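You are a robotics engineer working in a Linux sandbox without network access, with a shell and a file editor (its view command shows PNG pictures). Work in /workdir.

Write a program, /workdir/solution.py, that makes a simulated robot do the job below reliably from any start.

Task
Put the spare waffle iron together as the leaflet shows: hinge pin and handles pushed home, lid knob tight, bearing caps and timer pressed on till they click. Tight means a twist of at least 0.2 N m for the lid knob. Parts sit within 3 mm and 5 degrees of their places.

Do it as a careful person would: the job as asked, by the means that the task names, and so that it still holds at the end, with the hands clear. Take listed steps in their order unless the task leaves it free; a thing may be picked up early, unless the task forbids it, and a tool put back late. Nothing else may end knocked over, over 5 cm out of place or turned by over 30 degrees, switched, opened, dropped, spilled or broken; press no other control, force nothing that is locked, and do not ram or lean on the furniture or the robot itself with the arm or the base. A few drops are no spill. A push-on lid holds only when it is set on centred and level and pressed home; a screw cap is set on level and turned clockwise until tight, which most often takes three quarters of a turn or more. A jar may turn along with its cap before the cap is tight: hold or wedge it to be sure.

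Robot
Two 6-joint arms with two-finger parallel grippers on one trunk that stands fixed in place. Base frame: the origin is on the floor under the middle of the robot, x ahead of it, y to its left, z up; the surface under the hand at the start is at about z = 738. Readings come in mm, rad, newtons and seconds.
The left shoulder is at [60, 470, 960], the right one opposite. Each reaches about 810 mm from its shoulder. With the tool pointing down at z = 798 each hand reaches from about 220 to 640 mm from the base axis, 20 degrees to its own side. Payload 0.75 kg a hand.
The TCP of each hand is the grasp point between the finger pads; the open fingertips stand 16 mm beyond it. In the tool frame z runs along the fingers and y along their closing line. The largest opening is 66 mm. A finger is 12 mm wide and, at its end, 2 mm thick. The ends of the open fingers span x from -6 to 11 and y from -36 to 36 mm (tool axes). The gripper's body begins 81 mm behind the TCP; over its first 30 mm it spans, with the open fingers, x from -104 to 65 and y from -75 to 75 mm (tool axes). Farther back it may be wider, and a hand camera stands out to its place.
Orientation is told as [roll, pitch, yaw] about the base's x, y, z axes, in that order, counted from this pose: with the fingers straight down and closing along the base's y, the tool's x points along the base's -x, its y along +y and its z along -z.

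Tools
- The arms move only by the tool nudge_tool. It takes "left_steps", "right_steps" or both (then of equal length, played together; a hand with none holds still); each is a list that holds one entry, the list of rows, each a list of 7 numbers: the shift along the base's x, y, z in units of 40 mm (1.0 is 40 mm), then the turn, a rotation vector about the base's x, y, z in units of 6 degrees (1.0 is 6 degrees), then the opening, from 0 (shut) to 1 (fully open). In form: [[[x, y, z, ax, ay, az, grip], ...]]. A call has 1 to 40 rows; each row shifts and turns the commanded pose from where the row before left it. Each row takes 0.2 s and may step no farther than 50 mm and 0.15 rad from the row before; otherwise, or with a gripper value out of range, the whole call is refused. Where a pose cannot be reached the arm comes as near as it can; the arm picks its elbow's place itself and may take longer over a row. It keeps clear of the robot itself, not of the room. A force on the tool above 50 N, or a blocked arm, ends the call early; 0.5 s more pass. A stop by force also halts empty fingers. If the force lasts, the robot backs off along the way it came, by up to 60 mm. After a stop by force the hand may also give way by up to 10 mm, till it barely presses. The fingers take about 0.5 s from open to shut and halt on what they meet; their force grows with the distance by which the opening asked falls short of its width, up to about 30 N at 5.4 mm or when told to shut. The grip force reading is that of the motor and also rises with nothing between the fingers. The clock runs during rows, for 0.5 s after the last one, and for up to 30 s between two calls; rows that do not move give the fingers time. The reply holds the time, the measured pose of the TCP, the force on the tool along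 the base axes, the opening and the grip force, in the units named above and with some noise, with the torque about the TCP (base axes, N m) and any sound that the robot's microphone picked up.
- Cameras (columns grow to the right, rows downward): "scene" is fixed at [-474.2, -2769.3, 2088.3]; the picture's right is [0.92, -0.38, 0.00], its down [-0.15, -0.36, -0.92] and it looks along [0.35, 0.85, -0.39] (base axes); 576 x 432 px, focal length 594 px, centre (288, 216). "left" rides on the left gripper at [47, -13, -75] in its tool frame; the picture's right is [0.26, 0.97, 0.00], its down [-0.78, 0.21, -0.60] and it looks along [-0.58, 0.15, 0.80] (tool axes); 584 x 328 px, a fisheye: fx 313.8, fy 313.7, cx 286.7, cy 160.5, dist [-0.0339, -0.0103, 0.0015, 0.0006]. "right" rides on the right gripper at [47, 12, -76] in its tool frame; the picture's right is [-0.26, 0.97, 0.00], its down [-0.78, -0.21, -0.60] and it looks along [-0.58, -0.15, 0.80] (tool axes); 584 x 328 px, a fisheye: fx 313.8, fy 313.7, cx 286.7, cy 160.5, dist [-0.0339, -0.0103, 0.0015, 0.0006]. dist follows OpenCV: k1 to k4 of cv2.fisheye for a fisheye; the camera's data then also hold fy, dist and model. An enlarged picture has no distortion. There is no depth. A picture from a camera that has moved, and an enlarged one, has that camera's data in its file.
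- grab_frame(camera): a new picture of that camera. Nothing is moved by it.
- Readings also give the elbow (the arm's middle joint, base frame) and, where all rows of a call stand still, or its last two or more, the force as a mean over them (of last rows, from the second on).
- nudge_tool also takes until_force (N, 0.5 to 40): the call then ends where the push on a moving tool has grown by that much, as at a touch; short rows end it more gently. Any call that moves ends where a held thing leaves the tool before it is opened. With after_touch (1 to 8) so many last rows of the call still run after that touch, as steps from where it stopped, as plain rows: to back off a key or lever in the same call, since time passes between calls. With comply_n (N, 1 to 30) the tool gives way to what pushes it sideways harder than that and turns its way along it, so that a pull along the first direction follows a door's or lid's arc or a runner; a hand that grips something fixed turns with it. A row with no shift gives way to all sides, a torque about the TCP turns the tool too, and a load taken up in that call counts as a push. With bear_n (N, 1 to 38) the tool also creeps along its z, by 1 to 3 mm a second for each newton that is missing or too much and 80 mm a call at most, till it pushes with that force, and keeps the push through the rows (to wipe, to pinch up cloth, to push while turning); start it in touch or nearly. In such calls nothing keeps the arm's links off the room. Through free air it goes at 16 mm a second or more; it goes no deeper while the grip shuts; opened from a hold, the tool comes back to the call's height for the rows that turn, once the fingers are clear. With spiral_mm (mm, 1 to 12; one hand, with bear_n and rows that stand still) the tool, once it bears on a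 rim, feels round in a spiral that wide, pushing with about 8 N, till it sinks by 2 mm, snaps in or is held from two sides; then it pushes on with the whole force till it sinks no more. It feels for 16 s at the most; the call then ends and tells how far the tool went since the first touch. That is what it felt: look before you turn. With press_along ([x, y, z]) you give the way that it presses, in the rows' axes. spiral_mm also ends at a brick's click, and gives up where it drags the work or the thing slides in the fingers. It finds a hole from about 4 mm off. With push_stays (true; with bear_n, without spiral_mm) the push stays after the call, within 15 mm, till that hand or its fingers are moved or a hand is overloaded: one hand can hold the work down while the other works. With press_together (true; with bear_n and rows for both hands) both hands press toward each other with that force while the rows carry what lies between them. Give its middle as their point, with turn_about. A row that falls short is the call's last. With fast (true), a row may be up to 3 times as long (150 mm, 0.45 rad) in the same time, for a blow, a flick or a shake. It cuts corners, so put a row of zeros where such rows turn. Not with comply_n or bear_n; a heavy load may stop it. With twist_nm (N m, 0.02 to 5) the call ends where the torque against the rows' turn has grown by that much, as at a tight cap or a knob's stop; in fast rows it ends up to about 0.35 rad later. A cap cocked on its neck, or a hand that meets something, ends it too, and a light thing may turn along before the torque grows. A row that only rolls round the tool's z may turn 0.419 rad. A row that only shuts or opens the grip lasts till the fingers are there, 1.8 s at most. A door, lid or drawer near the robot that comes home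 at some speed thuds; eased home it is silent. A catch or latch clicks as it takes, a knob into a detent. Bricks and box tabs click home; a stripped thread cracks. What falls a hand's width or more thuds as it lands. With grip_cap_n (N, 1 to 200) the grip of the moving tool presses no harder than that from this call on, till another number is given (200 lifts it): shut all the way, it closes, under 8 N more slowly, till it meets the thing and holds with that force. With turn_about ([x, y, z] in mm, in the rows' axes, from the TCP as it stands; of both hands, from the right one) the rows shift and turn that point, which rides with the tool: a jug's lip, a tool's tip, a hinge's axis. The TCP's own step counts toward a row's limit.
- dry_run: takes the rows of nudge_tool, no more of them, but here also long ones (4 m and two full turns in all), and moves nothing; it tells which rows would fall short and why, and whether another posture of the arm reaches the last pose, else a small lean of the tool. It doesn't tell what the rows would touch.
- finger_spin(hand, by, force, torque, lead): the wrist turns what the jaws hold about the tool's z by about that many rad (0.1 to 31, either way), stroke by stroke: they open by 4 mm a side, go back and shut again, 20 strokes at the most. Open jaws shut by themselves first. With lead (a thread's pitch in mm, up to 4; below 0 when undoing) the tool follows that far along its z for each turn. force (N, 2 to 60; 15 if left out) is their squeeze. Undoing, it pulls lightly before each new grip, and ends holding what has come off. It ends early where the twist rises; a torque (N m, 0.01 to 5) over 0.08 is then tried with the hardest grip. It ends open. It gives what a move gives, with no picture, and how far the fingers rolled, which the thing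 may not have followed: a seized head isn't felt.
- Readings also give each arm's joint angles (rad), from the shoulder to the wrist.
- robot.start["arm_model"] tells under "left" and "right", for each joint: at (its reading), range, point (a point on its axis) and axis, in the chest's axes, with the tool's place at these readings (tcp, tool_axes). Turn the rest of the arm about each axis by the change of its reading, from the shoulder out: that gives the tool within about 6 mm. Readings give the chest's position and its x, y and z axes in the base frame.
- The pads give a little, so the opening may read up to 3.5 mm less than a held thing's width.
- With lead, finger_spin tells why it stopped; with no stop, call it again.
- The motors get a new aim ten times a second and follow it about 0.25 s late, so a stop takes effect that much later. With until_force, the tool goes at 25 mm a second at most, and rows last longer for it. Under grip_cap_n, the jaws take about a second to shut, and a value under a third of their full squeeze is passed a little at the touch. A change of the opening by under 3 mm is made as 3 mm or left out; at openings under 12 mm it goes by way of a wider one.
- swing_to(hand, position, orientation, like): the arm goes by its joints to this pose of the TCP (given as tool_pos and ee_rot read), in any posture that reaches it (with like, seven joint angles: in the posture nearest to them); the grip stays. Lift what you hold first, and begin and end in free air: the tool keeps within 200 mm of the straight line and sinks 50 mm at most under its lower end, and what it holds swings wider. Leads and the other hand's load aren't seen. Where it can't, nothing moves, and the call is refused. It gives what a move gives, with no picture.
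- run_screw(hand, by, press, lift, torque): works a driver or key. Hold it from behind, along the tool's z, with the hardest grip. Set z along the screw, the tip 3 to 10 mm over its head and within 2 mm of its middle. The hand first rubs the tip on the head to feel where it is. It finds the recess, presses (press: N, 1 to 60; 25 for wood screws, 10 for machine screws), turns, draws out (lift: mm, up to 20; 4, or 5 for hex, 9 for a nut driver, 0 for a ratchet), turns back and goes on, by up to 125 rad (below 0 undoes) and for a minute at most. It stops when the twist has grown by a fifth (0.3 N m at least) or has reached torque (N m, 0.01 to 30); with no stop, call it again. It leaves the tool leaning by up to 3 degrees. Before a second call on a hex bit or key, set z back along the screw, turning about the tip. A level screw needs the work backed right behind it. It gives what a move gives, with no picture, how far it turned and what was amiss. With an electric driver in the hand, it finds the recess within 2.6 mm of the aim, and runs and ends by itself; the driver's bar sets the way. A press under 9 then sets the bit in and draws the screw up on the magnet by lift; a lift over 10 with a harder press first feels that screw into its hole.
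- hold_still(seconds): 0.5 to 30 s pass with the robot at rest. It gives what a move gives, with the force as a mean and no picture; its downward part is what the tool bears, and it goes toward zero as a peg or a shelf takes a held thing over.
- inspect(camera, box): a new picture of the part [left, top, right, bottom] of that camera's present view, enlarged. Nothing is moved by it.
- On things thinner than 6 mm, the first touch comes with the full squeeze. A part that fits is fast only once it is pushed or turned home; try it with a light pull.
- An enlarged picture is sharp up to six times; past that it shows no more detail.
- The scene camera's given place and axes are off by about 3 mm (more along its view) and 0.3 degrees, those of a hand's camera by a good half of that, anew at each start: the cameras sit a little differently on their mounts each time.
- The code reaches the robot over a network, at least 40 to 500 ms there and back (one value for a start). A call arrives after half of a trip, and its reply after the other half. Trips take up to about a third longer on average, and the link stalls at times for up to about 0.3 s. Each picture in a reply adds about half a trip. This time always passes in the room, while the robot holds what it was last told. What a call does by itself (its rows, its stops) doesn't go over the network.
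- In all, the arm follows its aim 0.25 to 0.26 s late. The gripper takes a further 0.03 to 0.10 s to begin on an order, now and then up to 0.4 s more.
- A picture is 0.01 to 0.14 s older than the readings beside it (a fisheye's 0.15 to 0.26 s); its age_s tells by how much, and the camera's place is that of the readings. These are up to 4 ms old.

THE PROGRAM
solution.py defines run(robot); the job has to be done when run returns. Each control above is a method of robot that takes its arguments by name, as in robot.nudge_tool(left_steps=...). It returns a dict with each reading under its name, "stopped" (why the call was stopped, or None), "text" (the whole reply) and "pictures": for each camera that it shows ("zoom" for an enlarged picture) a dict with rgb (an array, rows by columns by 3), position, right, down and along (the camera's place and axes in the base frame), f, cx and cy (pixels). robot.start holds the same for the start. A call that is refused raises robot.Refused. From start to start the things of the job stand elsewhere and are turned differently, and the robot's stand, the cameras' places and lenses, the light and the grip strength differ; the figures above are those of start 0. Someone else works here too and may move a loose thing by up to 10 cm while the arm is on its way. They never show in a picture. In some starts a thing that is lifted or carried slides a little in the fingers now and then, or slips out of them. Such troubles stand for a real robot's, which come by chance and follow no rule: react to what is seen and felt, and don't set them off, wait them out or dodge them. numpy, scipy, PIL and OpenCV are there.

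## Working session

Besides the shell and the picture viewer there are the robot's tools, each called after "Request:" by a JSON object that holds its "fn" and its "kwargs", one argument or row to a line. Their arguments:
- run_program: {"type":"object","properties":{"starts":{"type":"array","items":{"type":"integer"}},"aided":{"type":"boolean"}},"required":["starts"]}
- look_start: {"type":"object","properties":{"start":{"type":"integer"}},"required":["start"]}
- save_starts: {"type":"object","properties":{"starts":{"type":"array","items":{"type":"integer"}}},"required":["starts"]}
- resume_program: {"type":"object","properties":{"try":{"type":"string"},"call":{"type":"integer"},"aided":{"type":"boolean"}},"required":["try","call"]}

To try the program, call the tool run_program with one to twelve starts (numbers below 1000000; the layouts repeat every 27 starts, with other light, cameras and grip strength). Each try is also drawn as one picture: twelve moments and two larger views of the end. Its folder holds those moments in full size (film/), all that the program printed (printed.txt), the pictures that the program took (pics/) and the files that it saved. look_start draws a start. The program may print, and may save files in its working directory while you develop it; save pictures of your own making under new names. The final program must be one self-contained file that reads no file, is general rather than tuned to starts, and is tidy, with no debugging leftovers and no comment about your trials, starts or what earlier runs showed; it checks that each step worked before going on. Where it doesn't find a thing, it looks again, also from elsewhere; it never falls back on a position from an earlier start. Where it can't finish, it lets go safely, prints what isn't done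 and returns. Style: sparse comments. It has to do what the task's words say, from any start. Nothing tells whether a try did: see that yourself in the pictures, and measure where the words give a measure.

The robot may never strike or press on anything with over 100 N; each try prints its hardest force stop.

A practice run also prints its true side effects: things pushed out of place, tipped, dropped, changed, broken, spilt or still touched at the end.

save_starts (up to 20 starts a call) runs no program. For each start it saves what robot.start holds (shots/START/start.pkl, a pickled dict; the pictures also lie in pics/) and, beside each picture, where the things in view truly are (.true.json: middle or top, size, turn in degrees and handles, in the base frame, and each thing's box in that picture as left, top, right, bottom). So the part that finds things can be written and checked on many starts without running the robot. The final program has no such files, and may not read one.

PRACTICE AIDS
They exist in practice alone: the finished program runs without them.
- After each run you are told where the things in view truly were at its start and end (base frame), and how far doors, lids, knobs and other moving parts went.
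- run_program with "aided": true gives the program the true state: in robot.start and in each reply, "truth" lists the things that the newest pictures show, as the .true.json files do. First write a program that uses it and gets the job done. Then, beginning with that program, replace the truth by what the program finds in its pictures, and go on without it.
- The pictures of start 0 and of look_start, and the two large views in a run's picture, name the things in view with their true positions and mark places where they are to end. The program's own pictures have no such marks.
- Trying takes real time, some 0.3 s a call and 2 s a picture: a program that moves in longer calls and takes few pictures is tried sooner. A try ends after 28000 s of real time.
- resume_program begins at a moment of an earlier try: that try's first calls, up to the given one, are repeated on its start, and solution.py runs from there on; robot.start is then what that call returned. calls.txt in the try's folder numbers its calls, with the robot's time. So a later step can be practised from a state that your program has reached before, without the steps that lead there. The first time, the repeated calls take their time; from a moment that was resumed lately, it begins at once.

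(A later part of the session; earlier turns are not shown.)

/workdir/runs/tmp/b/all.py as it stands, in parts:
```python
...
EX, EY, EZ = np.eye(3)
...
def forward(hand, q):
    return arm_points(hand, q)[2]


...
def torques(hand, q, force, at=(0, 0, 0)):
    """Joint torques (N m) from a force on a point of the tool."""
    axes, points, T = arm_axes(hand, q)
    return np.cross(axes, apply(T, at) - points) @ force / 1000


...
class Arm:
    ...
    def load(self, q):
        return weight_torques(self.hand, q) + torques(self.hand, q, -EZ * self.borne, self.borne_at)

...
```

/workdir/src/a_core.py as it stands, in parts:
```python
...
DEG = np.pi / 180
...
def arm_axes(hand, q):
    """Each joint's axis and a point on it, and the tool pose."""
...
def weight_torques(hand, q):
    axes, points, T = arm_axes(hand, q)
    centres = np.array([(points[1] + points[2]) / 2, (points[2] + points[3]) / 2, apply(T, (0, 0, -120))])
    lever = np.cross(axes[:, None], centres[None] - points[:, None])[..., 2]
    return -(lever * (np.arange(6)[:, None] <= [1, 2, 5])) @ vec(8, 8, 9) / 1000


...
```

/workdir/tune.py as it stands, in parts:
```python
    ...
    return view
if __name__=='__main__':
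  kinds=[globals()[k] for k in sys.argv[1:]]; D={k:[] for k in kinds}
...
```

```bash
cd /workdir && cat tmp/m.py; python tmp/m.py 044_start1 1022 1030 | cut -c1-200; python tmp/m.py 044_start1 1056 1072 | cut -c1-200;  grep -E "!! call 10(26|29|61|64|69)" runs/044_start1/out.txt | cut -c1-120; echo; python tmp/m.py 044_start9 829 834 | cut -c1-200; echo; python tmp/m.py 044_start10 985 992 | cut -c1-200; awk '/== take lid/{f=1} f' runs/044_start10/out.txt | grep -v adv | head -34 | cut -c1-170
```

```text
import pickle, sys, numpy as np
sys.path.insert(0,'.')
exec(open('src/a_core.py').read())
np.set_printoptions(suppress=True, precision=1, linewidth=220)
run, a, b = sys.argv[1], int(sys.argv[2]), int(sys.argv[3])
for m in pickle.load(open(f'runs/{run}/moves.pkl','rb')):
    if a <= m['n'] <= b:
        T = forward(m['hand'], m['q'])
        print(m['n'], m['hand'][0], 'q', m['q']/DEG, 'tcp', T[:3,3], 'r %.0f' % np.linalg.norm((T[:3,3]-shoulder(m['hand']))[:2]), 'lag', (m['aim']+m['sag']-m['q'])/DEG, 'load', m['load'][1:3], 'f', m['force'], 'bias', m['bias'][1:3]/DEG)
1022 l q [ 6.3 49.  73.3  4.4 29.4 -3.3] tcp [669.9 395.1 775.8] r 614 lag [ 0.1  1.4 -1.  -0.1  0.7  0.7] load [9.2 3.6] f [-11.4   1.4   3.4] bias [-0.6  1.4]
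1023 l q [ 6.3 42.8 86.   5.1 22.9 -3.4] tcp [632.2 399.9 775.5] r 576 lag [ 0.1 -0.5 -0.3 -0.4  0.3  0.1] load [8.6 3.4] f [17.4 -1.6 -7.7] bias [-0.6  1.4]
1024 l q [ 6.4 40.3 86.   4.1 27.  -2.4] tcp [627.3 400.  794. ] r 572 lag [ 0.1 -1.3 -1.6 -0.8  0.4  1.2] load [9.9 4.3] f [  6.5  -0.8 -16.2] bias [-0.6  1.4]
1026 l q [ 6.4 40.1 85.1  3.7 32.6 -1.8] tcp [615.5 400.7 793.2] r 560 lag [ 0.  -0.4 -1.4 -0.8  0.4  1.2] load [9.9 4.3] f [ 2.8 -1.4 -0.9] bias [0.4 1.4]
1027 r q [ -1.8 -27.1 122.8  -3.6  85.7  -7.2] tcp [ 269.7 -489.1 1025.2] r 211 lag [-0.7 -0.6 -0.9  1.   1.  -0.6] load [2.1 3.9] f [ 1.8  0.4 -5.1] bias [-0.2 -0.2]
1029 l q [ 6.4 40.1 83.2  2.4 39.  -0.3] tcp [606.7 403.5 796.1] r 551 lag [ 0.  -0.4 -1.4 -0.8  0.4  1.2] load [9.9 4.2] f [ 2.5 -0.6 -1.3] bias [0.4 1.4]
1057 l q [57.2 44.1 47.3 -0.7 71.5  7.9] tcp [392.9 -42.  935.6] r 611 lag [-0.1 -2.4  0.6 -0.1 -0.7  0.2] load [10.9  5. ] f [ 21.3 -33.7  -5.6] bias [1.  0.1]
1058 r q [ 57.5   0.2 115.  -18.9  37.4 -10.6] tcp [ 322.6 -130.9  960.3] r 429 lag [-0.4 -0.1 -0.4  2.6  0.3 -2.6] load [5.2 3.9] f [0.6 0.2 4.5] bias [-0.   1.7]
1061 l q [57.  44.  52.  -0.9 67.3  8.1] tcp [392.9 -38.2 911.2] r 608 lag [-0.1 -1.5  0.2  0.  -0.6  0.1] load [10.9  5. ] f [-5.4  7.9 -5.5] bias [ 1.5 -0.2]
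1063 l q [57.1 44.  52.4 -1.  66.4  8.3] tcp [393.9 -39.1 910. ] r 609 lag [ 0.  -3.4  0.5  0.1 -0.6  0.3] load [10.9  5. ] f [ 24.1 -36.9 -11.3] bias [ 1.5 -0.2]
1064 l q [57.1 44.  52.4 -1.1 66.4  8.5] tcp [394.1 -39.1 909.7] r 609 lag [-0.1 -2.5  0.1  0.1 -0.5  0.1] load [10.9  5. ] f [ 1.3 -2.1 -1.7] bias [ 2.5 -0.1]
1066 l q [57.  44.  52.4 -0.9 66.4  8.5] tcp [393.7 -39.2 909.8] r 609 lag [-0.1 -4.4 -0.3  0.3 -0.3 -0.2] load [10.9  5. ] f [ 18.8 -29.1 -20.1] bias [ 2.5 -0.1]
1069 l q [57.  44.  52.4 -0.8 66.3  8.4] tcp [394.  -39.3 909.7] r 609 lag [-0.1 -3.5  0.1  0.2 -0.5 -0.1] load [10.9  5. ] f [-0.2 -0.9 -2.7] bias [ 3.5 -0.1]
1070 l q [57.2 43.3 54.1 -1.4 64.7  8.7] tcp [393.6 -38.8 908.2] r 608 lag [-0.  -4.4  0.6  0.3 -1.1 -0.2] load [10.8  5. ] f [ 12.8 -19.1   2.5] bias [ 3.5 -0.1]
1071 l q [57.1 43.4 54.  -1.2 64.6  8.6] tcp [393.9 -39.6 908.6] r 609 lag [ 0.  -3.4  0.5  0.4 -0.8 -0.4] load [10.9  5. ] f [-2.   4.3  2.6] bias [ 3.5 -0.1]
1072 l q [57.1 43.3 54.2 -1.1 64.5  8.6] tcp [393.9 -38.9 908.3] r 609 lag [ 0.1 -2.7  0.6  0.3 -0.6 -0.3] load [10.8  5. ] f [-9.5 15.1  2.2] bias [ 3.5 -0.1]
   !! call 1026 nudge_tool {'stopped': 'stopped in row 5 (left hand): the force on the tool passed its limit at 50 N (th
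   !! call 1029 nudge_tool {'stopped': 'stopped in row 5 (left hand): the force on the tool passed its limit at 50 N (th
   !! call 1061 nudge_tool {'stopped': 'stopped in row 4 (left hand): the force on the tool passed its limit at 50 N (th
   !! call 1064 nudge_tool {'stopped': 'stopped in row 2 (left hand): the force on the tool passed its limit at 50 N (th
   !! call 1069 nudge_tool {'stopped': 'stopped in row 3 (left hand): the force on the tool passed its limit at 50 N (th

829 l q [-0.1 43.2 86.8 -9.9 21.1  8.5] tcp [636.1 483.5 770.5] r 576 lag [-0.3 -0.3 -0.3 -0.3  0.1  0.4] load [8.6 3.3] f [16.8 -1.2 -7.3] bias [-1.   1.6]
830 l q [-0.2 42.7 86.4 -8.3 25.   7.1] tcp [628.5 484.3 772.1] r 569 lag [ 0.1 -2.9 -1.3 -0.4  0.5  0.3] load [10.   4.1] f [ 15.1  -0.2 -26.6] bias [-1.   1.6]
832 r q [ -2.  -25.7 121.4  -2.   85.   -5.2] tcp [ 279.5 -484.4 1026.7] r 220 lag [-0.1 -0.3  0.1  0.1  0.5 -0.3] load [2.3 3.9] f [8.2 0.2 2.1] bias [-0.1  0.3]
833 l q [-0.2 42.7 85.9 -7.5 27.6  6.4] tcp [623.2 484.4 770.9] r 563 lag [ 0.1 -2.  -1.6 -0.4  0.5  0.4] load [9.9 4.1] f [ 3.9  0.5 -1.4] bias [2.  1.6]

985 r q [ -9.4  20.5 120.2   0.3  39.6 -99.8] tcp [ 405.7 -526.7  788.1] r 350 lag [ 0.8  0.5  1.1 -1.  -0.8  1.4] load [5.9 2.5] f [0.5 0.5 7.1] bias [ 0.2 -1.2]
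986 r q [  -9.5   16.5  119.4    0.4   44.9 -100. ] tcp [ 404.3 -526.9  815.4] r 349 lag [ 0.8 -1.3  0.8 -0.8 -0.9  1.3] load [7.6 3.8] f [  1.   -0.3 -14.5] bias [ 0.2 -1.2]
989 r q [ 41.8  18.2  80.9  -0.7  80.6 -49.2] tcp [ 395.6 -173.1  979.2] r 448 lag [ 0.7  0.9 -0.  -0.5 -0.1  0.8] load [9.6 5.6] f [-9.9 -9.2 -8.8] bias [ 0.6 -1.1]
990 l q [ 61.1   4.6 107.6  -4.1  34.   17.6] tcp [295.1  59.9 974.7] r 473 lag [ 0.1 -0.3 -0.1 -0.1  0.1 -0. ] load [5.8 4. ] f [ 5.9 -9.5 -0.3] bias [-0.   0.1]
== take lid knob right c382 r 501 tilt 0 slant 0
    v384 r lid knob      ok  m0.71 n113 s 0.9 d(-0.0 -0.4 0.8 | 0.0 0.0 0.7) err [ 5.27 -1.34  0.67] 0.0
    v384 r housing       ok  m0.72 n170 s 0.7 d(-0.2 0.2 -0.4 | 0.0 -0.0 -0.0) err [3.78 0.84 0.32] 0.4
    v384 r frame         BAD m0.38 n 38 s 2.7 d(0.6 0.3 0.6 | 0.0 0.0 -0.0) err [7.71 0.33 0.86] 0.2
    v391 r lid knob      ok  m0.85 n105 s 0.5 d(0.3 -0.2 0.9 | 0.1 -0.3 0.0) err [ 5.39 -1.81  0.6 ] 0.0
   held w28.7 (0.3 -0.1 0.0 | 0.2 -0.0 -0.0)
    v394 r lid knob      ok  m0.84 n109 s 0.3 d(0.3 0.1 -0.0 | 0.4 -0.4 0.0) err [ 8.13 -0.76  1.83] -0.0
    v406 r lid knob      ok  m0.70 n116 s 1.0 d(0.9 -0.3 1.1 | 0.0 0.0 0.3) err [ 7.97 -1.4   0.69] 0.0
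    v406 r lid           ok  m0.69 n 36 s 1.2 d(-0.0 -0.4 0.3 | -0.0 -0.0 -0.1) err [ 8.23 -1.24  0.73] -0.1
    v406 r drip pan      ok  m0.76 n 71 s 4.1 d(0.4 0.0 -0.2 | -0.0 0.1 0.1) err [ 7.69 -0.02  0.63] 0.8
    v406 r bearing cap   ok  m0.69 n 84 s 7.3 d(-0.6 -0.7 -0.1 | 0.0 -0.1 0.3) err [ 8.66 -1.37  1.  ] 0.4
    v406 r timer         ok  m0.61 n144 s 4.4 d(-0.3 0.3 0.4 | 0.0 -0.0 -0.5) err [ 8.71 -1.55  0.65] 1.0
    v406 r bearing block ok  m0.79 n161 s 3.4 d(0.4 -0.0 -0.5 | -0.0 -0.1 0.2) err [ 8.05 -2.36  0.65] 0.3
    v408 r frame         ok  m0.63 n312 s 0.7 d(-1.0 0.2 -0.1 | -0.1 0.0 0.5) err [7.89 1.21 0.88] 0.7
    v408 r handle        ok  m0.82 n 65 s 0.6 d(-0.2 -0.1 0.2 | 0.0 0.0 0.0) err [ 7.21 -1.32  0.74] 0.6
    v427 r frame         ok  m0.58 n345 s 6.2 d(-0.9 0.1 1.3 | 0.1 -0.0 -0.8) err [5.54 1.07 1.03] -0.1
    v429 r frame         ok  m0.66 n344 s10.2 d(-1.8 -0.8 1.4 | 0.2 -0.0 0.1) err [5.53 1.32 1.25] -0.0
    v431 r frame         ok  m0.66 n345 s 5.2 d(-0.5 -0.3 1.0 | 0.1 -0.0 0.2) err [4.51 1.65 1.47] 0.2
    v433 r frame         ok  m0.67 n345 s 2.0 d(-0.8 -0.4 0.6 | 0.0 0.0 0.5) err [4.81 1.   1.63] -0.3
    v435 r frame         ok  m0.66 n344 s 3.8 d(-1.9 -0.2 0.6 | -0.1 -0.0 0.2) err [4.31 2.12 1.83] -0.1
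    v437 r frame         ok  m0.62 n344 s 0.4 d(-0.6 0.8 0.1 | -0.0 -0.0 -0.0) err [4.86 2.16 1.88] -0.1
    v439 r frame         ok  m0.64 n342 s 4.0 d(0.0 0.2 -0.3 | 0.1 0.1 1.2) err [5.4  1.52 1.74] 1.1
    v445 r frame         ok  m0.67 n302 s 6.0 d(2.1 1.0 -1.4 | -0.1 -0.0 -0.6) err [ 6.12 -0.34  1.47] 0.4
    v445 r bearing block ok  m0.72 n 91 s 0.2 d(-0.1 -0.1 0.1 | -0.0 0.0 -0.0) err [ 7.14 -1.23  0.75] 0.2
#### attempt done=0 drip pan c445 t892 cpu148
## saved s0 445
== take drip pan right c445 r 679 tilt 40 slant 0
    v447 r drip pan      ok  m0.68 n371 s 0.5 d(-1.5 -0.6 0.1 | -0.0 -0.0 -0.8) err [ 9.04 -0.16  0.71] 0.0
    v456 r drip pan      ok  m0.74 n271 s 3.2 d(-0.8 -0.2 0.9 | 0.4 -0.3 -0.4) err [ 8.15 -1.77  3.45] -0.5
   held w3.4 (-0.1 -0.2 -1.0 | -0.5 -0.3 0.1)
    v460 r drip pan      ok  m0.75 n265 s 0.8 d(-0.2 0.5 -0.7 | 0.4 0.5 -0.0) err [ 6.78 -1.95 11.01] -0.1
    v460 r frame         ok  m0.76 n 60 s 0.7 d(-0.0 0.2 -0.2 | 0.0 0.0 0.0) err [ 6.15 -0.26  1.42] 0.4
    v461 l drip pan      ok  m0.67 n330 s 6.4 d(-0.3 -2.2 -0.9 | -0.2 -0.1 0.3) err [ 7.36 -2.31 10.72] 0.0
    v461 l frame         ok  m0.76 n323 s 6.0 d(-0.4 0.2 1.1 | 0.2 -0.2 0.3) err [ 6.18 -0.17  1.66] 0.6
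```

```bash
cd /workdir && sed -n 60,160p src/a_core.py; grep -n "Kind(" src/d_parts.py
```

```text
    return pose((x, y, z), rz(yaw))


def inv(T):
    return pose(-T[:3, :3].T @ T[:3, 3], T[:3, :3].T)


def apply(T, P):
    return np.asarray(P, float) @ T[:3, :3].T + T[:3, 3]


def shifted(T, d):
    return pose(T[:3, 3] + d, T[:3, :3])


def yaw_of(T):
    return np.arctan2(T[1, 0] - T[0, 1], T[0, 0] + T[1, 1])


def gap(A, B):
    return np.linalg.norm(A[:3, 3] - B[:3, 3]), np.linalg.norm(rotvec(A[:3, :3] @ B[:3, :3].T))


def blend(A, B, t):
    turn = rotvec(B[:3, :3] @ A[:3, :3].T)
    return pose(A[:3, 3] + t * (B[:3, 3] - A[:3, 3]), rot(t * turn) @ A[:3, :3])


def skew(w):
    return np.array([[0, -w[2], w[1]], [w[2], 0, -w[0]], [-w[1], w[0], 0]])


def screw(x):
    """The pose that a twist (shift, turn) leads to."""
    K = skew(x[3:])
    return pose((np.eye(3) + K / 2 + K @ K / 6) @ x[:3], rot(x[3:]))


def unscrew(T):
    w = rotvec(T[:3, :3])
    K = skew(w)
    return np.r_[np.linalg.solve(np.eye(3) + K / 2 + K @ K / 6, T[:3, 3]), w]


def adjoint(T):
    R = T[:3, :3]
    return np.block([[R, skew(T[:3, 3]) @ R], [np.zeros((3, 3)), R]])


def spread(x, y, z, roll, pitch, yaw):
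    """A covariance from deviations in mm and degrees."""
    return np.diag(vec(x, y, z, roll * DEG, pitch * DEG, yaw * DEG) ** 2)


def shoulder(hand):
    return vec(60, 470 * SIDE[hand], 960)


def outreach(hand, T):
    return np.linalg.norm((T[:3, 3] - shoulder(hand))[:2])


def arm_points(hand, q):
    """Elbow, wrist and tool pose for six joint angles."""
    s = SIDE[hand]
    base = rz(-s * q[0])
    elbow = shoulder(hand) + base @ ry(q[1] + UPPER_LEAN)[:, 2] * UPPER
    R = base @ ry(q[1] + q[2])
    wrist = elbow + R[:, 2] * FORE
    R = R @ rz(-s * q[3]) @ ry(q[4]) @ rz(-s * q[5])
    return elbow, wrist, pose(wrist + R[:, 2] * HAND, R)


def forward(hand, q):
    return arm_points(hand, q)[2]


def arm_axes(hand, q):
    """Each joint's axis and a point on it, and the tool pose."""
    s = SIDE[hand]
    elbow, wrist, T = arm_points(hand, q)
    across = rz(-s * q[0])[:, 1]
    fore = (wrist - elbow) / FORE
    axes = np.array([-s * EZ, across, across, -s * fore, rot(-s * q[3] * fore) @ across, -s * T[:3, 2]])
    return axes, np.array([shoulder(hand), shoulder(hand), elbow, wrist, wrist, wrist]), T


def torques(hand, q, force, at=(0, 0, 0)):
    """Joint torques (N m) from a force on a point of the tool."""
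    axes, points, T = arm_axes(hand, q)
    return np.cross(axes, apply(T, at) - points) @ force / 1000


def weight_torques(hand, q):
    axes, points, T = arm_axes(hand, q)
    centres = np.array([(points[1] + points[2]) / 2, (points[2] + points[3]) / 2, apply(T, (0, 0, -120))])
    lever = np.cross(axes[:, None], centres[None] - points[:, None])[..., 2]
    return -(lever * (np.arange(6)[:, None] <= [1, 2, 5])) @ vec(8, 8, 9) / 1000


def joints_for(hand, T, margin=0.0):
156:FRAME = Kind("frame", frame_shape, 2.5, 1, (0, 0, 20), 12)
157:PAN = Kind("drip pan", pan_shape, 3, 2, (0, 0, 4), 2.3)
158:BLOCK = Kind("bearing block", block_shape, 1.5, 2, (0, 0, 21), 0.2)
159:HOUSING = Kind("housing", housing_shape, 2.5, 1, (8, 0, 12), 5.5)
160:CAP = Kind("bearing cap", cap_shape, 1.5, 2, (0, 0, 22), 0.2)
161:HANDLE = Kind("handle", handle_shape, 1.5, 1, (2, 0, 10), 0.2)
162:EARED = Kind("eared grid", eared_shape, 3, 2, (0, 0, 10), 3.2)
163:BOSSED = Kind("bossed grid", bossed_shape, 2.5, 0, (0, 0, 10), 2.5)
164:LID = Kind("lid", lid_shape, 2.5, 1, (12, 0, 22), 5.5)
165:PIN = Kind("hinge pin", pin_shape, 1.5, 1, (0, -18, 10), 0.3)
166:KNOB = Kind("lid knob", knob_shape, 1.5, 0, (0, 0, 12), 0.1)
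167:TIMER = Kind("timer", timer_shape, 1.5, 1, (0, 0, 12), 0.2)
```

```bash
cd /workdir && python tmp/m.py 044_start5 338 349 | cut -c1-200; python tmp/m.py 044_start5 372 382 | cut -c1-200; grep -E "!! call" runs/044_start5/out.txt | cut -c1-110 | head -8; grep "== take drip" runs/044_start5/out.txt
```

```text
339 r q [   0.9   58.    54.9   -9.    27.9 -167.9] tcp [ 749.5 -473.5  798. ] r 690 lag [-0.1  0.8  0.5 -0.7 -0.3  0.7] load [10.1  4. ] f [-18.7  -0.6   3. ] bias [ 0.2 -0.7]
340 r q [   0.8   58.9   53.9   -9.1   28.2 -167.7] tcp [ 750.7 -475.5  793.2] r 691 lag [-0.2  1.   0.2  0.  -0.2  0.2] load [10.1  4. ] f [-19.2  -0.3   3.7] bias [ 0.1 -0.8]
341 r q [   0.5   64.7   45.5   -7.6   30.7 -169. ] tcp [ 764.9 -477.2  776.4] r 705 lag [-0.1  0.9  0.4  0.  -0.2  0.1] load [10.3  4.1] f [-21.    0.4   4.3] bias [-0.1 -0.6]
342 r q [   0.6   65.8   43.9   -7.6   31.4 -169. ] tcp [ 766.6 -476.9  772.8] r 707 lag [-0.1  1.   0.1  0.2 -0.1 -0.3] load [10.4  4.1] f [-22.1  -0.4   4.9] bias [-0.  -0.7]
343 r q [   0.5   66.1   43.2   -7.2   31.7 -169.4] tcp [ 767.8 -476.8  772.8] r 708 lag [-0.1  0.7  0.8 -0.2 -0.4  0.1] load [10.4  4.1] f [-22.6   0.    4.3] bias [-0.  -0.7]
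344 r q [   0.4   65.5   43.4   -6.3   34.3 -170.9] tcp [ 761.8 -477.5  773.6] r 702 lag [-0.  -3.5  1.5 -0.3 -0.2  0.9] load [12.  5.] f [ 31.6   0.6 -20.9] bias [-0.  -0.7]
346 r q [   0.4   64.9   44.3   -6.3   34.5 -170.3] tcp [ 759.  -477.5  773.8] r 699 lag [-0.1 -2.5  1.1 -0.3 -0.3  0.9] load [11.9  5. ] f [-23.   -0.1   1.9] bias [ 2.5 -1.1]
348 r q [   0.4   63.9   46.1   -6.6   34.2 -169.7] tcp [ 754.7 -477.8  773.8] r 695 lag [-0.1 -2.5  1.1 -0.3 -0.3  0.9] load [11.9  5. ] f [-22.1   0.7   3.5] bias [ 2.5 -1.1]
372 r q [-17.4  63.2  53.3  31.3  16.8 -38.1] tcp [ 748.9 -654.7  778.5] r 713 lag [ 0.2  1.2 -0.5  0.6  0.2 -0.3] load [10.2  4. ] f [-15.5   6.2   6. ] bias [-0.2  0.1]
373 r q [-17.2  64.2  51.7  31.8  17.2 -38.4] tcp [ 752.8 -651.9  776.6] r 716 lag [ 0.1  1.2 -0.6  0.8  0.4 -0.5] load [10.3  4. ] f [-14.9   6.1   5.6] bias [-0.3  0.2]
374 r q [-17.2  64.7  51.1  31.7  17.6 -38.3] tcp [ 753.6 -651.9  775.1] r 717 lag [-0.1  1.3 -0.7  0.2  0.3  0.1] load [10.3  4.1] f [-16.    7.6   6.1] bias [-0.3  0.2]
375 r q [-17.3  64.9  50.4  31.5  18.2 -38.2] tcp [ 754.3 -652.1  775.1] r 718 lag [-0.1  1.  -0.1  0.4 -0.3 -0. ] load [10.3  4.1] f [-16.2   7.    5.6] bias [-0.3  0.2]
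376 r q [-17.3  64.1  51.   27.9  20.  -34.7] tcp [ 749.4 -651.3  775.4] r 713 lag [ 0.1  0.3 -0.2  0.6  0.1 -0.3] load [11.9  5. ] f [ 39.4 -15.  -27. ] bias [-0.3  0.2]
379 r q [-17.3  63.1  51.6  24.7  22.1 -32.2] tcp [ 744.1 -650.2  777.5] r 707 lag [ 0.1  0.3 -0.2  0.6  0.1 -0.3] load [11.8  5. ] f [-5.   1.7  2.3] bias [-0.3  0.2]
381 r q [-17.3  62.5  51.8  22.   24.9 -29.6] tcp [ 738.2 -647.7  776.2] r 701 lag [ 0.1  0.3 -0.2  0.6  0.1 -0.3] load [11.8  4.9] f [-5.6  1.6  1.1] bias [-0.3  0.2]
   !! call 346 nudge_tool {'stopped': 'stopped in row 2 (right hand): the force on the tool passed its limit a
   !! call 348 nudge_tool {'stopped': 'stopped in row 2 (right hand): the force on the tool passed its limit a
   !! call 376 nudge_tool {'stopped': 'stopped in row 8 (right hand): the force on the tool passed its limit a
   !! call 379 nudge_tool {'stopped': 'stopped in row 4 (right hand): the force on the tool passed its limit a
   !! call 381 nudge_tool {'stopped': 'stopped in row 4 (right hand): the force on the tool passed its limit a
   !! call 408 nudge_tool {'stopped': 'stopped in row 8 (right hand): the force on the tool passed its limit a
   !! call 411 nudge_tool {'stopped': 'stopped in row 4 (right hand): the force on the tool passed its limit a
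   !! call 413 nudge_tool {'stopped': 'stopped in row 4 (right hand): the force on the tool passed its limit a
== take drip pan right c336 r 711 tilt 40 slant 0
== take drip pan right c366 r 719 tilt 50 slant 0
== take drip pan right c400 r 721 tilt 50 slant 0
== take drip pan right c434 r 723 tilt 50 slant 0
== take drip pan right c468 r 722 tilt 50 slant 0
```

```bash
cd /workdir && grep -n "UPPER\b\|UPPER_LEAN\|Q_LOW" src/a_core.py | head -4; cat > tmp/tq.py <<'E'
import pickle, sys, glob, numpy as np
exec(open('src/a_core.py').read())
np.set_printoptions(suppress=True, precision=1, linewidth=220)
def tau(m):
    axes, points, T = arm_axes(m['hand'], m['q'])
    return np.cross(axes, T[:3,3]-points) @ m['force']/1000 + axes @ m['moment']
if __name__=='__main__':
  for f in sorted(glob.glob('runs/04[2-4]_start*/moves.pkl')):
    M=pickle.load(open(f,'rb'))
    times={int(l.split()[0]):float(l.split()[1]) for l in open(f.replace('moves.pkl','calls.txt')) if l[0].isdigit()}
    k=0
    for m in M:
        lag=((m['aim']+m['sag']-m['q']+m['bias'])/DEG)[1]
        t=tau(m); g=weight_torques(m['hand'],m['q'])[1]
        if m['free'] and (t[1]+g>16.2) and k<5:
            k+=1
            print(f[5:16], m['n'], m['hand'][0], 't%.0f'%times[m['n']], 'q2 %.0f q3 %.0f'%tuple(m['q'][1:3]/DEG), 'load %.1f g %.1f lag %.1f tau %.1f total %.1f |f| %.0f'%(m['load'][1], g, lag, t[1], t[1]+g, np.linalg.norm(m['force'])))
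E
python tmp/tq.py | head -70
```

```text
10:UPPER, UPPER_LEAN, FORE, HAND = 305.94, 0.1974, 300.0, 199.8
11:Q_LOW = np.array([-3.054, -1.815, 0.035, -3.054, -1.832, -3.054])
126:    elbow = shoulder(hand) + base @ ry(q[1] + UPPER_LEAN)[:, 2] * UPPER
165:    if not 120 < d < UPPER + FORE - 0.5:
043_start0/ 739 l t1355 q2 48 q3 51 load 11.6 g 9.9 lag -0.8 tau 7.1 total 16.9 |f| 11
044_start1/ 1024 l t1915 q2 40 q3 86 load 9.9 g 8.5 lag -1.9 tau 8.5 total 17.0 |f| 17
044_start1/ 1066 l t1989 q2 44 q3 52 load 10.9 g 9.4 lag -2.0 tau 10.2 total 19.5 |f| 40
044_start12 814 l t1552 q2 40 q3 86 load 9.9 g 8.5 lag -1.7 tau 8.7 total 17.2 |f| 17
044_start17 869 l t1528 q2 40 q3 87 load 9.8 g 8.4 lag -1.7 tau 7.9 total 16.4 |f| 19
044_start19 919 l t1721 q2 39 q3 89 load 9.8 g 8.4 lag -1.5 tau 8.6 total 17.0 |f| 17
044_start22 836 l t1495 q2 41 q3 82 load 10.0 g 8.6 lag -2.0 tau 7.9 total 16.5 |f| 15
044_start5/ 344 r t663 q2 65 q3 43 load 12.0 g 10.4 lag -3.6 tau 8.1 total 18.5 |f| 38
044_start5/ 350 r t676 q2 64 q3 41 load 12.0 g 10.4 lag 1.9 tau 7.0 total 17.4 |f| 10
044_start5/ 383 r t733 q2 63 q3 49 load 11.9 g 10.3 lag -2.0 tau 6.7 total 17.0 |f| 10
044_start5/ 415 r t791 q2 62 q3 51 load 11.9 g 10.3 lag -1.5 tau 7.4 total 17.7 |f| 12
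044_start5/ 449 r t853 q2 64 q3 47 load 12.0 g 10.4 lag -2.9 tau 7.0 total 17.3 |f| 25
044_start6/ 774 l t1401 q2 40 q3 86 load 9.9 g 8.5 lag -2.1 tau 8.5 total 17.0 |f| 17
044_start9/ 830 l t1654 q2 43 q3 86 load 10.0 g 8.5 lag -3.9 tau 12.1 total 20.6 |f| 31
044_start9/ 835 l t1666 q2 43 q3 84 load 10.1 g 8.6 lag -3.4 tau 16.3 total 24.9 |f| 46
044_start9/ 837 l t1669 q2 43 q3 81 load 10.2 g 8.7 lag 2.0 tau 11.1 total 19.8 |f| 24
```

```bash
cd /workdir && cat > tmp/tq2.py <<'E'
exec(open('tmp/tq.py').read().split("if __name__")[0])
import collections
for f in sorted(glob.glob('runs/04[34]_start*/moves.pkl')):
    M=pickle.load(open(f,'rb'))
    if len(M)<500: continue
    out=[]
    for hand in ('left','right'):
        H=[m for m in M if m['hand']==hand]
        rows=[]
        for p,m in zip(H,H[1:]):
            if not m['free']: continue
            g=weight_torques(hand,m['q']); lev=torques(hand,m['q'],-EZ); t=tau(m)
            b=(m['load'][1]-g[1])/lev[1]
            dq=(m['q']-p['q'])/DEG
            rows.append((b,g[1],lev[1],t[1],m['side'][1],dq[1],g[2],lev[2],t[2],m['side'][2],dq[2],m['n']))
        R=np.array(rows)
        for j,o in ((2,1),(3,6)):
            e=R[(abs(R[:,0])<0.4)&(abs(R[:,o+3])>0.95)&(R[:,o+4]*R[:,o+3]>1)]
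            A=np.c_[np.ones(len(e)),e[:,o],-e[:,o+3],-e[:,o+3]*e[:,o]]
            c=np.linalg.lstsq(A,e[:,o+2],rcond=None)[0]
            r=e[:,o+2]-A@c; k=abs(r)<2*r.std(); c=np.linalg.lstsq(A[k],e[k,o+2],rcond=None)[0]
            e=R[(R[:,0]>1)&(abs(R[:,o+3])>0.95)&(R[:,o+4]*R[:,o+3]>1)]
            A=np.c_[np.ones(len(e)),e[:,o],-e[:,o+3],-e[:,o+3]*e[:,o]]
            w=(e[:,o+2]-A@c)/(e[:,o+1]*(1-e[:,o+3]*c[3]))
            d=collections.defaultdict(list)
            for b,x,s in zip(e[:,0],w,e[:,o+3]): d[round(b*2)/2].append(x)
            if j==2: out.append('%s fr %.2f+%.2fg '%(hand[0],c[2],c[3])+' '.join('%.1f:%.1f(%d)'%(b,np.median(v),len(v)) for b,v in sorted(d.items())))
    print(f[5:16],' | '.join(out))
E
python tmp/tq2.py
```

```text
043_start0/ l fr -0.56+0.23g 1.5:5.1(6) 2.0:7.3(2) 2.5:4.5(3) 3.5:5.3(2) 5.5:7.1(1) 6.0:4.8(1) | r fr 0.34+0.14g 1.5:1.5(3) 2.0:1.9(2) 2.5:2.6(1) 3.0:4.4(1) 5.5:3.5(1)
043_start10 l fr 0.12+0.09g 1.5:4.2(5) 3.5:3.5(2) 5.5:11.1(1) 6.0:2.6(1) | r fr -0.20+0.20g 2.0:1.1(2) 2.5:2.2(3)
043_start2/ l fr -0.06+0.10g 1.5:2.4(6) 2.0:6.9(2) 2.5:7.3(8) 3.5:2.7(2) 5.0:8.0(1) 6.0:4.5(2) | r fr -0.03+0.23g 1.5:-0.0(3) 2.0:1.3(4) 2.5:1.9(1) 5.5:7.9(1) 6.0:1.7(1)
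043_start22 l fr 0.43+0.09g 1.5:4.6(5) 2.0:4.6(3) 2.5:2.8(4) 3.5:3.4(3) 5.5:4.9(1) 6.0:-0.1(2) | r fr -0.13+0.26g 1.5:1.4(4) 2.0:-0.6(2) 2.5:-0.2(2)
044_start1/ l fr 0.76+0.01g 1.5:2.7(3) 2.0:6.7(3) 2.5:10.9(3) 3.5:6.8(3) 5.0:10.3(1) 5.5:4.1(5) | r fr 0.69+0.08g 1.5:0.8(4) 2.0:3.0(2) 2.5:2.8(5) 5.5:7.3(3)
044_start10 l fr 0.26+0.07g 1.5:3.7(5) 2.0:5.3(2) 2.5:3.1(2) 3.5:3.0(2) 5.5:10.8(1) 6.0:7.7(1) | r fr -0.09+0.19g 1.5:-2.2(4) 2.0:2.0(2) 2.5:2.3(3) 5.5:7.5(1) 6.0:11.4(1)
044_start12 l fr -0.28+0.18g 1.5:4.9(5) 2.0:9.1(2) 2.5:9.8(1) 3.5:6.7(2) 5.0:7.7(1) 6.0:2.2(2) | r fr 0.60+0.10g 1.5:0.7(3) 2.0:2.5(2) 2.5:4.7(2) 5.5:2.7(4) 6.0:2.6(4)
044_start17 l fr 0.84+0.02g 1.5:2.7(5) 2.0:7.4(2) 2.5:6.4(2) 3.5:1.6(1) 5.0:5.0(1) 6.0:3.2(2) | r fr 0.30+0.11g 1.5:0.5(4) 2.0:-0.6(3) 2.5:3.1(2) 5.5:6.8(1) 6.0:5.9(1)
044_start19 l fr 0.80+0.07g 1.5:4.6(6) 2.0:6.4(3) 2.5:9.6(6) 3.5:5.2(3) 5.5:8.8(1) 6.0:6.7(2) | r fr 0.37+0.12g 1.5:1.6(4) 2.0:2.2(2) 2.5:2.6(3) 5.5:7.0(1)
044_start22 l fr 0.09+0.13g 1.5:4.0(6) 2.0:7.9(3) 2.5:5.6(2) 3.5:3.6(2) 5.5:5.3(1) 6.0:3.2(2) | r fr 0.70+0.13g 1.5:1.5(3) 2.0:1.9(2) 2.5:0.6(2) 5.5:9.5(1) 6.0:6.0(1)
044_start6/ l fr 0.38+0.09g 1.5:2.6(4) 2.0:4.1(3) 2.5:9.7(3) 3.5:2.6(2) 5.5:9.3(1) 6.0:4.2(2) | r fr 0.13+0.20g 1.5:0.6(4) 2.0:1.4(2) 2.5:3.4(2) 5.5:7.4(1) 6.0:3.9(1)
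044_start7/ l fr 0.72+-0.00g 1.5:2.8(6) 2.0:7.2(2) 2.5:4.6(2) 3.5:6.7(3) 5.5:11.0(1) 6.0:7.9(4) | r fr 0.66+0.09g 1.5:0.2(3) 2.0:1.4(2) 2.5:1.5(2) 5.5:8.3(3)
044_start9/ l fr 0.96+0.00g 1.5:-0.0(3) 2.0:5.2(3) 2.5:11.4(1) 3.5:1.5(2) 5.0:6.8(3) 6.0:11.1(1) 6.5:8.6(1) | r fr 0.24+0.19g 1.5:-0.2(3) 2.0:2.5(4) 2.5:1.6(1) 5.5:6.7(3) 6.0:6.5(2)
```

```bash
cd /workdir && cat > tmp/tq3.py <<'E'
exec(open('tmp/tq.py').read().split("if __name__")[0])
run,a,b=sys.argv[1],int(sys.argv[2]),int(sys.argv[3])
for m in pickle.load(open(f'runs/{run}/moves.pkl','rb')):
    if a<=m['n']<=b and (len(sys.argv)<5 or m['hand'][0]==sys.argv[4]):
        g=weight_torques(m['hand'],m['q']); lev=torques(m['hand'],m['q'],-EZ); t=tau(m)
        print(m['n'],m['hand'][0],'q',m['q'][[1,2,4]]/DEG,'z %.0f'%forward(m['hand'],m['q'])[2,3],'side',m['side'][[1,2,4]],'lag',((m['aim']-m['q'])/DEG)[[1,2,4]],'g',g[[1,2]],'tau',-t[[1,2]],'%.2f'%-t[4],'lev %.2f %.2f %.3f'%tuple(lev[[1,2,4]]),'b %.1f'%((m['load'][1]-g[1])/lev[1]),'' if m['free'] else '*')
E
python tmp/tq3.py 044_start10 921 955 l; python tmp/tq3.py 044_start7 856 880 l
```

```text
921 l q [43.4 70.9 44.2] z 828 side [ 1. -1. -1.] lag [-0.5 -0.6 -0.2] g [9.1 3.8] tau [-0.3 -3.1] -2.37 lev 0.60 0.35 0.073 b 0.0 
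923 l q [47.3 68.1 43.3] z 804 side [ 1. -1. -1.] lag [-0.6 -0.3 -0.6] g [9.3 3.8] tau [-0.6 -3.5] -2.45 lev 0.60 0.34 0.072 b 0.0 
924 l q [47.8 68.5 42.1] z 798 side [ 1.  1. -1.] lag [-0.6 -0.2  0. ] g [9.3 3.8] tau [1.6 0.1] -0.29 lev 0.60 0.34 0.073 b 0.0 
925 l q [47.8 68.2 42.8] z 799 side [ 0.7 -1.   1. ] lag [-0.8 -0.7  0. ] g [9.3 3.8] tau [-1.1 -3.3] -1.90 lev 0.60 0.34 0.072 b 0.0 
926 l q [51.1 65.5 42.1] z 781 side [ 1. -1. -1.] lag [-0.5 -0.6 -0.4] g [9.4 3.7] tau [ 0.1 -2.6] -2.10 lev 0.61 0.34 0.073 b 0.0 
927 l q [51.8 65.1 41.8] z 777 side [ 1. -1. -1.] lag [-0.5 -0.4 -0.4] g [9.5 3.7] tau [-0.7 -3.5] -2.36 lev 0.61 0.34 0.073 b 0.0 *
928 l q [52.1 64.9 41.6] z 775 side [ 1. -1. -1.] lag [-0.5 -0.5 -0.3] g [9.5 3.7] tau [ 0.2 -1.9] -1.64 lev 0.61 0.34 0.073 b 0.0 *
929 l q [52.1 64.9 41.5] z 775 side [ 1. -1. -1.] lag [-0.5 -0.5 -0.2] g [9.5 3.7] tau [-0.3 -3.1] -2.06 lev 0.61 0.34 0.073 b 0.0 *
930 l q [42.1 85.4 30.9] z 774 side [-1.  1. -1.] lag [-2.1  0.1  0. ] g [8.5 3.4] tau [-0.7  3.5] 2.04 lev 0.56 0.31 0.073 b 0.0 *
931 l q [39.2 85.2 34.3] z 799 side [-1. -1.  1.] lag [-2.8 -0.9  0. ] g [8.4 3.5] tau [-6.3 -2.6] 0.03 lev 0.56 0.32 0.072 b 2.5 
933 l q [40.  54.7 62.9] z 942 side [ 1.  1. -1.] lag [-0.6 -0.5 -0.3] g [9.2 4.2] tau [-0.3  0.1] 0.10 lev 0.61 0.38 0.076 b 2.5 
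937 l q [41.1 57.3 59.7] z 917 side [ 1.  1. -1.] lag [-0.6 -0.6 -0.3] g [9.2 4.1] tau [0.2 0.1] -0.12 lev 0.61 0.37 0.074 b 2.5 
938 l q [41.3 57.4 59.3] z 915 side [ 1.   0.4 -1. ] lag [-0.7 -0.9 -0.2] g [9.2 4.1] tau [-0.5 -0.8] -0.64 lev 0.61 0.37 0.075 b 2.5 
939 l q [41.1 57.6 59.2] z 916 side [ 0.4 -1.   1. ] lag [-1.1 -1.7  0.3] g [9.2 4.1] tau [-4.2 -4.8] -2.32 lev 0.61 0.37 0.075 b 2.5 
940 l q [41.2 57.3 59.5] z 917 side [ 1. -1.  1.] lag [-0.6 -1.7  0.2] g [9.2 4.1] tau [-4.1 -5.8] -3.27 lev 0.61 0.37 0.075 b 2.5 
943 l q [41.4 57.4 59.2] z 915 side [ 1.  1. -1.] lag [-0.6 -0.6 -0.4] g [9.2 4.1] tau [-0.1 -0.1] -0.25 lev 0.61 0.37 0.075 b 2.5 
944 l q [41.4 58.5 58. ] z 908 side [ 1.  1. -1.] lag [-0.6 -1.2  0.2] g [9.2 4.1] tau [0.  0.5] 0.24 lev 0.61 0.37 0.075 b 2.5 *
945 l q [41.8 58.5 57.4] z 905 side [ 1.   0.2 -1. ] lag [-0.6 -1.  -0.1] g [9.2 4.1] tau [-0.3 -0.1] -0.17 lev 0.62 0.37 0.076 b 2.5 *
946 l q [41.7 58.9 56.9] z 904 side [ 0.9  1.  -1. ] lag [-0.6 -0.6 -0.1] g [9.2 4.1] tau [1.7 2.1] 0.80 lev 0.62 0.37 0.076 b 2.5 *
947 l q [41.9 58.8 56.8] z 903 side [0.7 1.  1. ] lag [-1.  -0.4  0.3] g [9.3 4.1] tau [3.4 4.6] 2.32 lev 0.62 0.37 0.077 b 2.5 *
948 l q [41.4 59.5 56.8] z 904 side [-1.  1.  1.] lag [-2.1 -0.6  0.2] g [9.2 4.1] tau [-0.3  4.7] 4.01 lev 0.61 0.37 0.076 b 2.5 *
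949 l q [41.4 59.5 56.8] z 904 side [ 0.6 -1.   1. ] lag [-0.2 -1.6  0.4] g [9.2 4.1] tau [-2.1 -4. ] -2.55 lev 0.61 0.37 0.076 b 2.5 *
950 l q [42.  58.5 57.4] z 903 side [ 1. -1.  1.] lag [-0.1 -0.6  0. ] g [9.3 4.1] tau [ 0.6 -2.9] -2.48 lev 0.62 0.37 0.075 b 2.5 *
951 l q [41.9 58.7 57.3] z 903 side [0. 0. 1.] lag [-1.2 -0.9  0.1] g [9.2 4.1] tau [-1.7 -1.2] -0.28 lev 0.62 0.37 0.075 b 0.8 *
954 l q [41.9 58.7 57.3] z 903 side [0. 0. 1.] lag [-1.1 -0.8  0.1] g [9.2 4.1] tau [-0.3  0.6] 0.44 lev 0.62 0.37 0.075 b 0.0 *
955 l q [41.9 58.7 57.3] z 903 side [0. 0. 1.] lag [-1.1 -0.8  0.1] g [9.2 4.1] tau [-0.2  0.9] 0.71 lev 0.62 0.37 0.075 b 0.0 *
856 l q [49.7 62.7 38.3] z 821 side [ 1.  1. -1.] lag [-0.5 -0.3  0.1] g [9.6 4. ] tau [2.5 1.8] 0.49 lev 0.64 0.38 0.097 b 0.0 
858 l q [54.6 57.8 39.1] z 795 side [ 1. -1.  1.] lag [-0.7 -0.8  0.1] g [9.8 3.9] tau [-1.1 -4. ] -2.68 lev 0.65 0.37 0.095 b 0.0 
859 l q [55.4 56.9 39. ] z 793 side [ 1. -1. -1.] lag [-0.8 -0.6 -0.2] g [9.9 4. ] tau [-1. -4.] -2.79 lev 0.65 0.37 0.095 b 0.0 
860 l q [59.7 51.8 39.8] z 775 side [ 1. -1.  1.] lag [-0.6 -0.8  0.1] g [10.  4.] tau [-1.2 -4.1] -2.80 lev 0.66 0.38 0.095 b 0.0 
861 l q [60.5 50.9 39.8] z 772 side [ 1. -1.  1.] lag [-0.6 -1.   0.4] g [10.1  4. ] tau [-1.1 -4. ] -2.84 lev 0.67 0.38 0.096 b 0.0 *
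862 l q [60.9 50.4 39.9] z 771 side [ 1. -1.  1.] lag [-0.6 -1.   0.4] g [10.1  4. ] tau [-1.6 -4.3] -2.97 lev 0.67 0.38 0.096 b 0.0 *
863 l q [61.1 49.8 40.5] z 771 side [ 1. -1.  1.] lag [-0.8 -0.4 -0.2] g [10.1  4. ] tau [-1.3 -4.3] -2.99 lev 0.67 0.38 0.095 b 0.0 *
864 l q [42.5 88.4 20. ] z 770 side [-1.  1. -1.] lag [-2.  -0.5  0.5] g [8.5 3.3] tau [-1.   3.2] 2.14 lev 0.57 0.32 0.096 b 0.0 *
865 l q [39.3 88.6 23.4] z 795 side [-1.  -0.1  1. ] lag [-2.9 -0.9  0.1] g [8.4 3.4] tau [-5.9 -1.4] 0.37 lev 0.57 0.33 0.095 b 2.5 
867 l q [35.3 66.6 48.8] z 934 side [ 1.  1. -1.] lag [-0.4 -1.5  0.6] g [8.8 4.2] tau [0.  0.3] 0.05 lev 0.61 0.39 0.098 b 2.5 
871 l q [37.3 67.5 47. ] z 909 side [ 1.  1. -1.] lag [-0.6 -1.1 -0.2] g [8.9 4.1] tau [-0.8 -1.1] -0.79 lev 0.61 0.38 0.094 b 2.5 
872 l q [37.3 68.1 45.5] z 908 side [-0.3  1.  -1. ] lag [-1.7 -1.4  0.3] g [8.9 4.1] tau [-2.1  1.3] 1.44 lev 0.62 0.39 0.097 b 2.5 
873 l q [37.4 67.8 45.9] z 908 side [-1. -1.  1.] lag [-2.6 -2.1  0.7] g [8.9 4.1] tau [-6.5 -3.6] -0.50 lev 0.62 0.39 0.097 b 2.5 
874 l q [37.2 67.7 46.2] z 910 side [-1. -1.  1.] lag [-2.7 -2.1  0.5] g [8.9 4.1] tau [-6.9 -3.1] -0.26 lev 0.62 0.39 0.096 b 2.5 
877 l q [37.2 68.1 45.5] z 908 side [-0.9  1.  -1. ] lag [-2.6 -1.3  0.4] g [8.9 4.1] tau [-3.3  2.3] 2.86 lev 0.62 0.39 0.097 b 2.5 
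878 l q [37.2 68.4 45.3] z 907 side [ 0.6  1.  -1. ] lag [-1.  -1.3  0.2] g [8.9 4.1] tau [-2.  -2.5] -1.08 lev 0.62 0.39 0.097 b 2.5 *
879 l q [37.2 68.6 45. ] z 906 side [ 1.  1. -1.] lag [-0.6 -1.4  0.3] g [8.9 4.1] tau [-1.6 -2.4] -1.11 lev 0.62 0.39 0.097 b 2.5 *
880 l q [37.5 68.7 45. ] z 903 side [ 1.   0.1 -1. ] lag [-0.6 -1.7  0.3] g [8.9 4.1] tau [-2.9 -4.9] -2.63 lev 0.61 0.38 0.096 b 2.5 *
```

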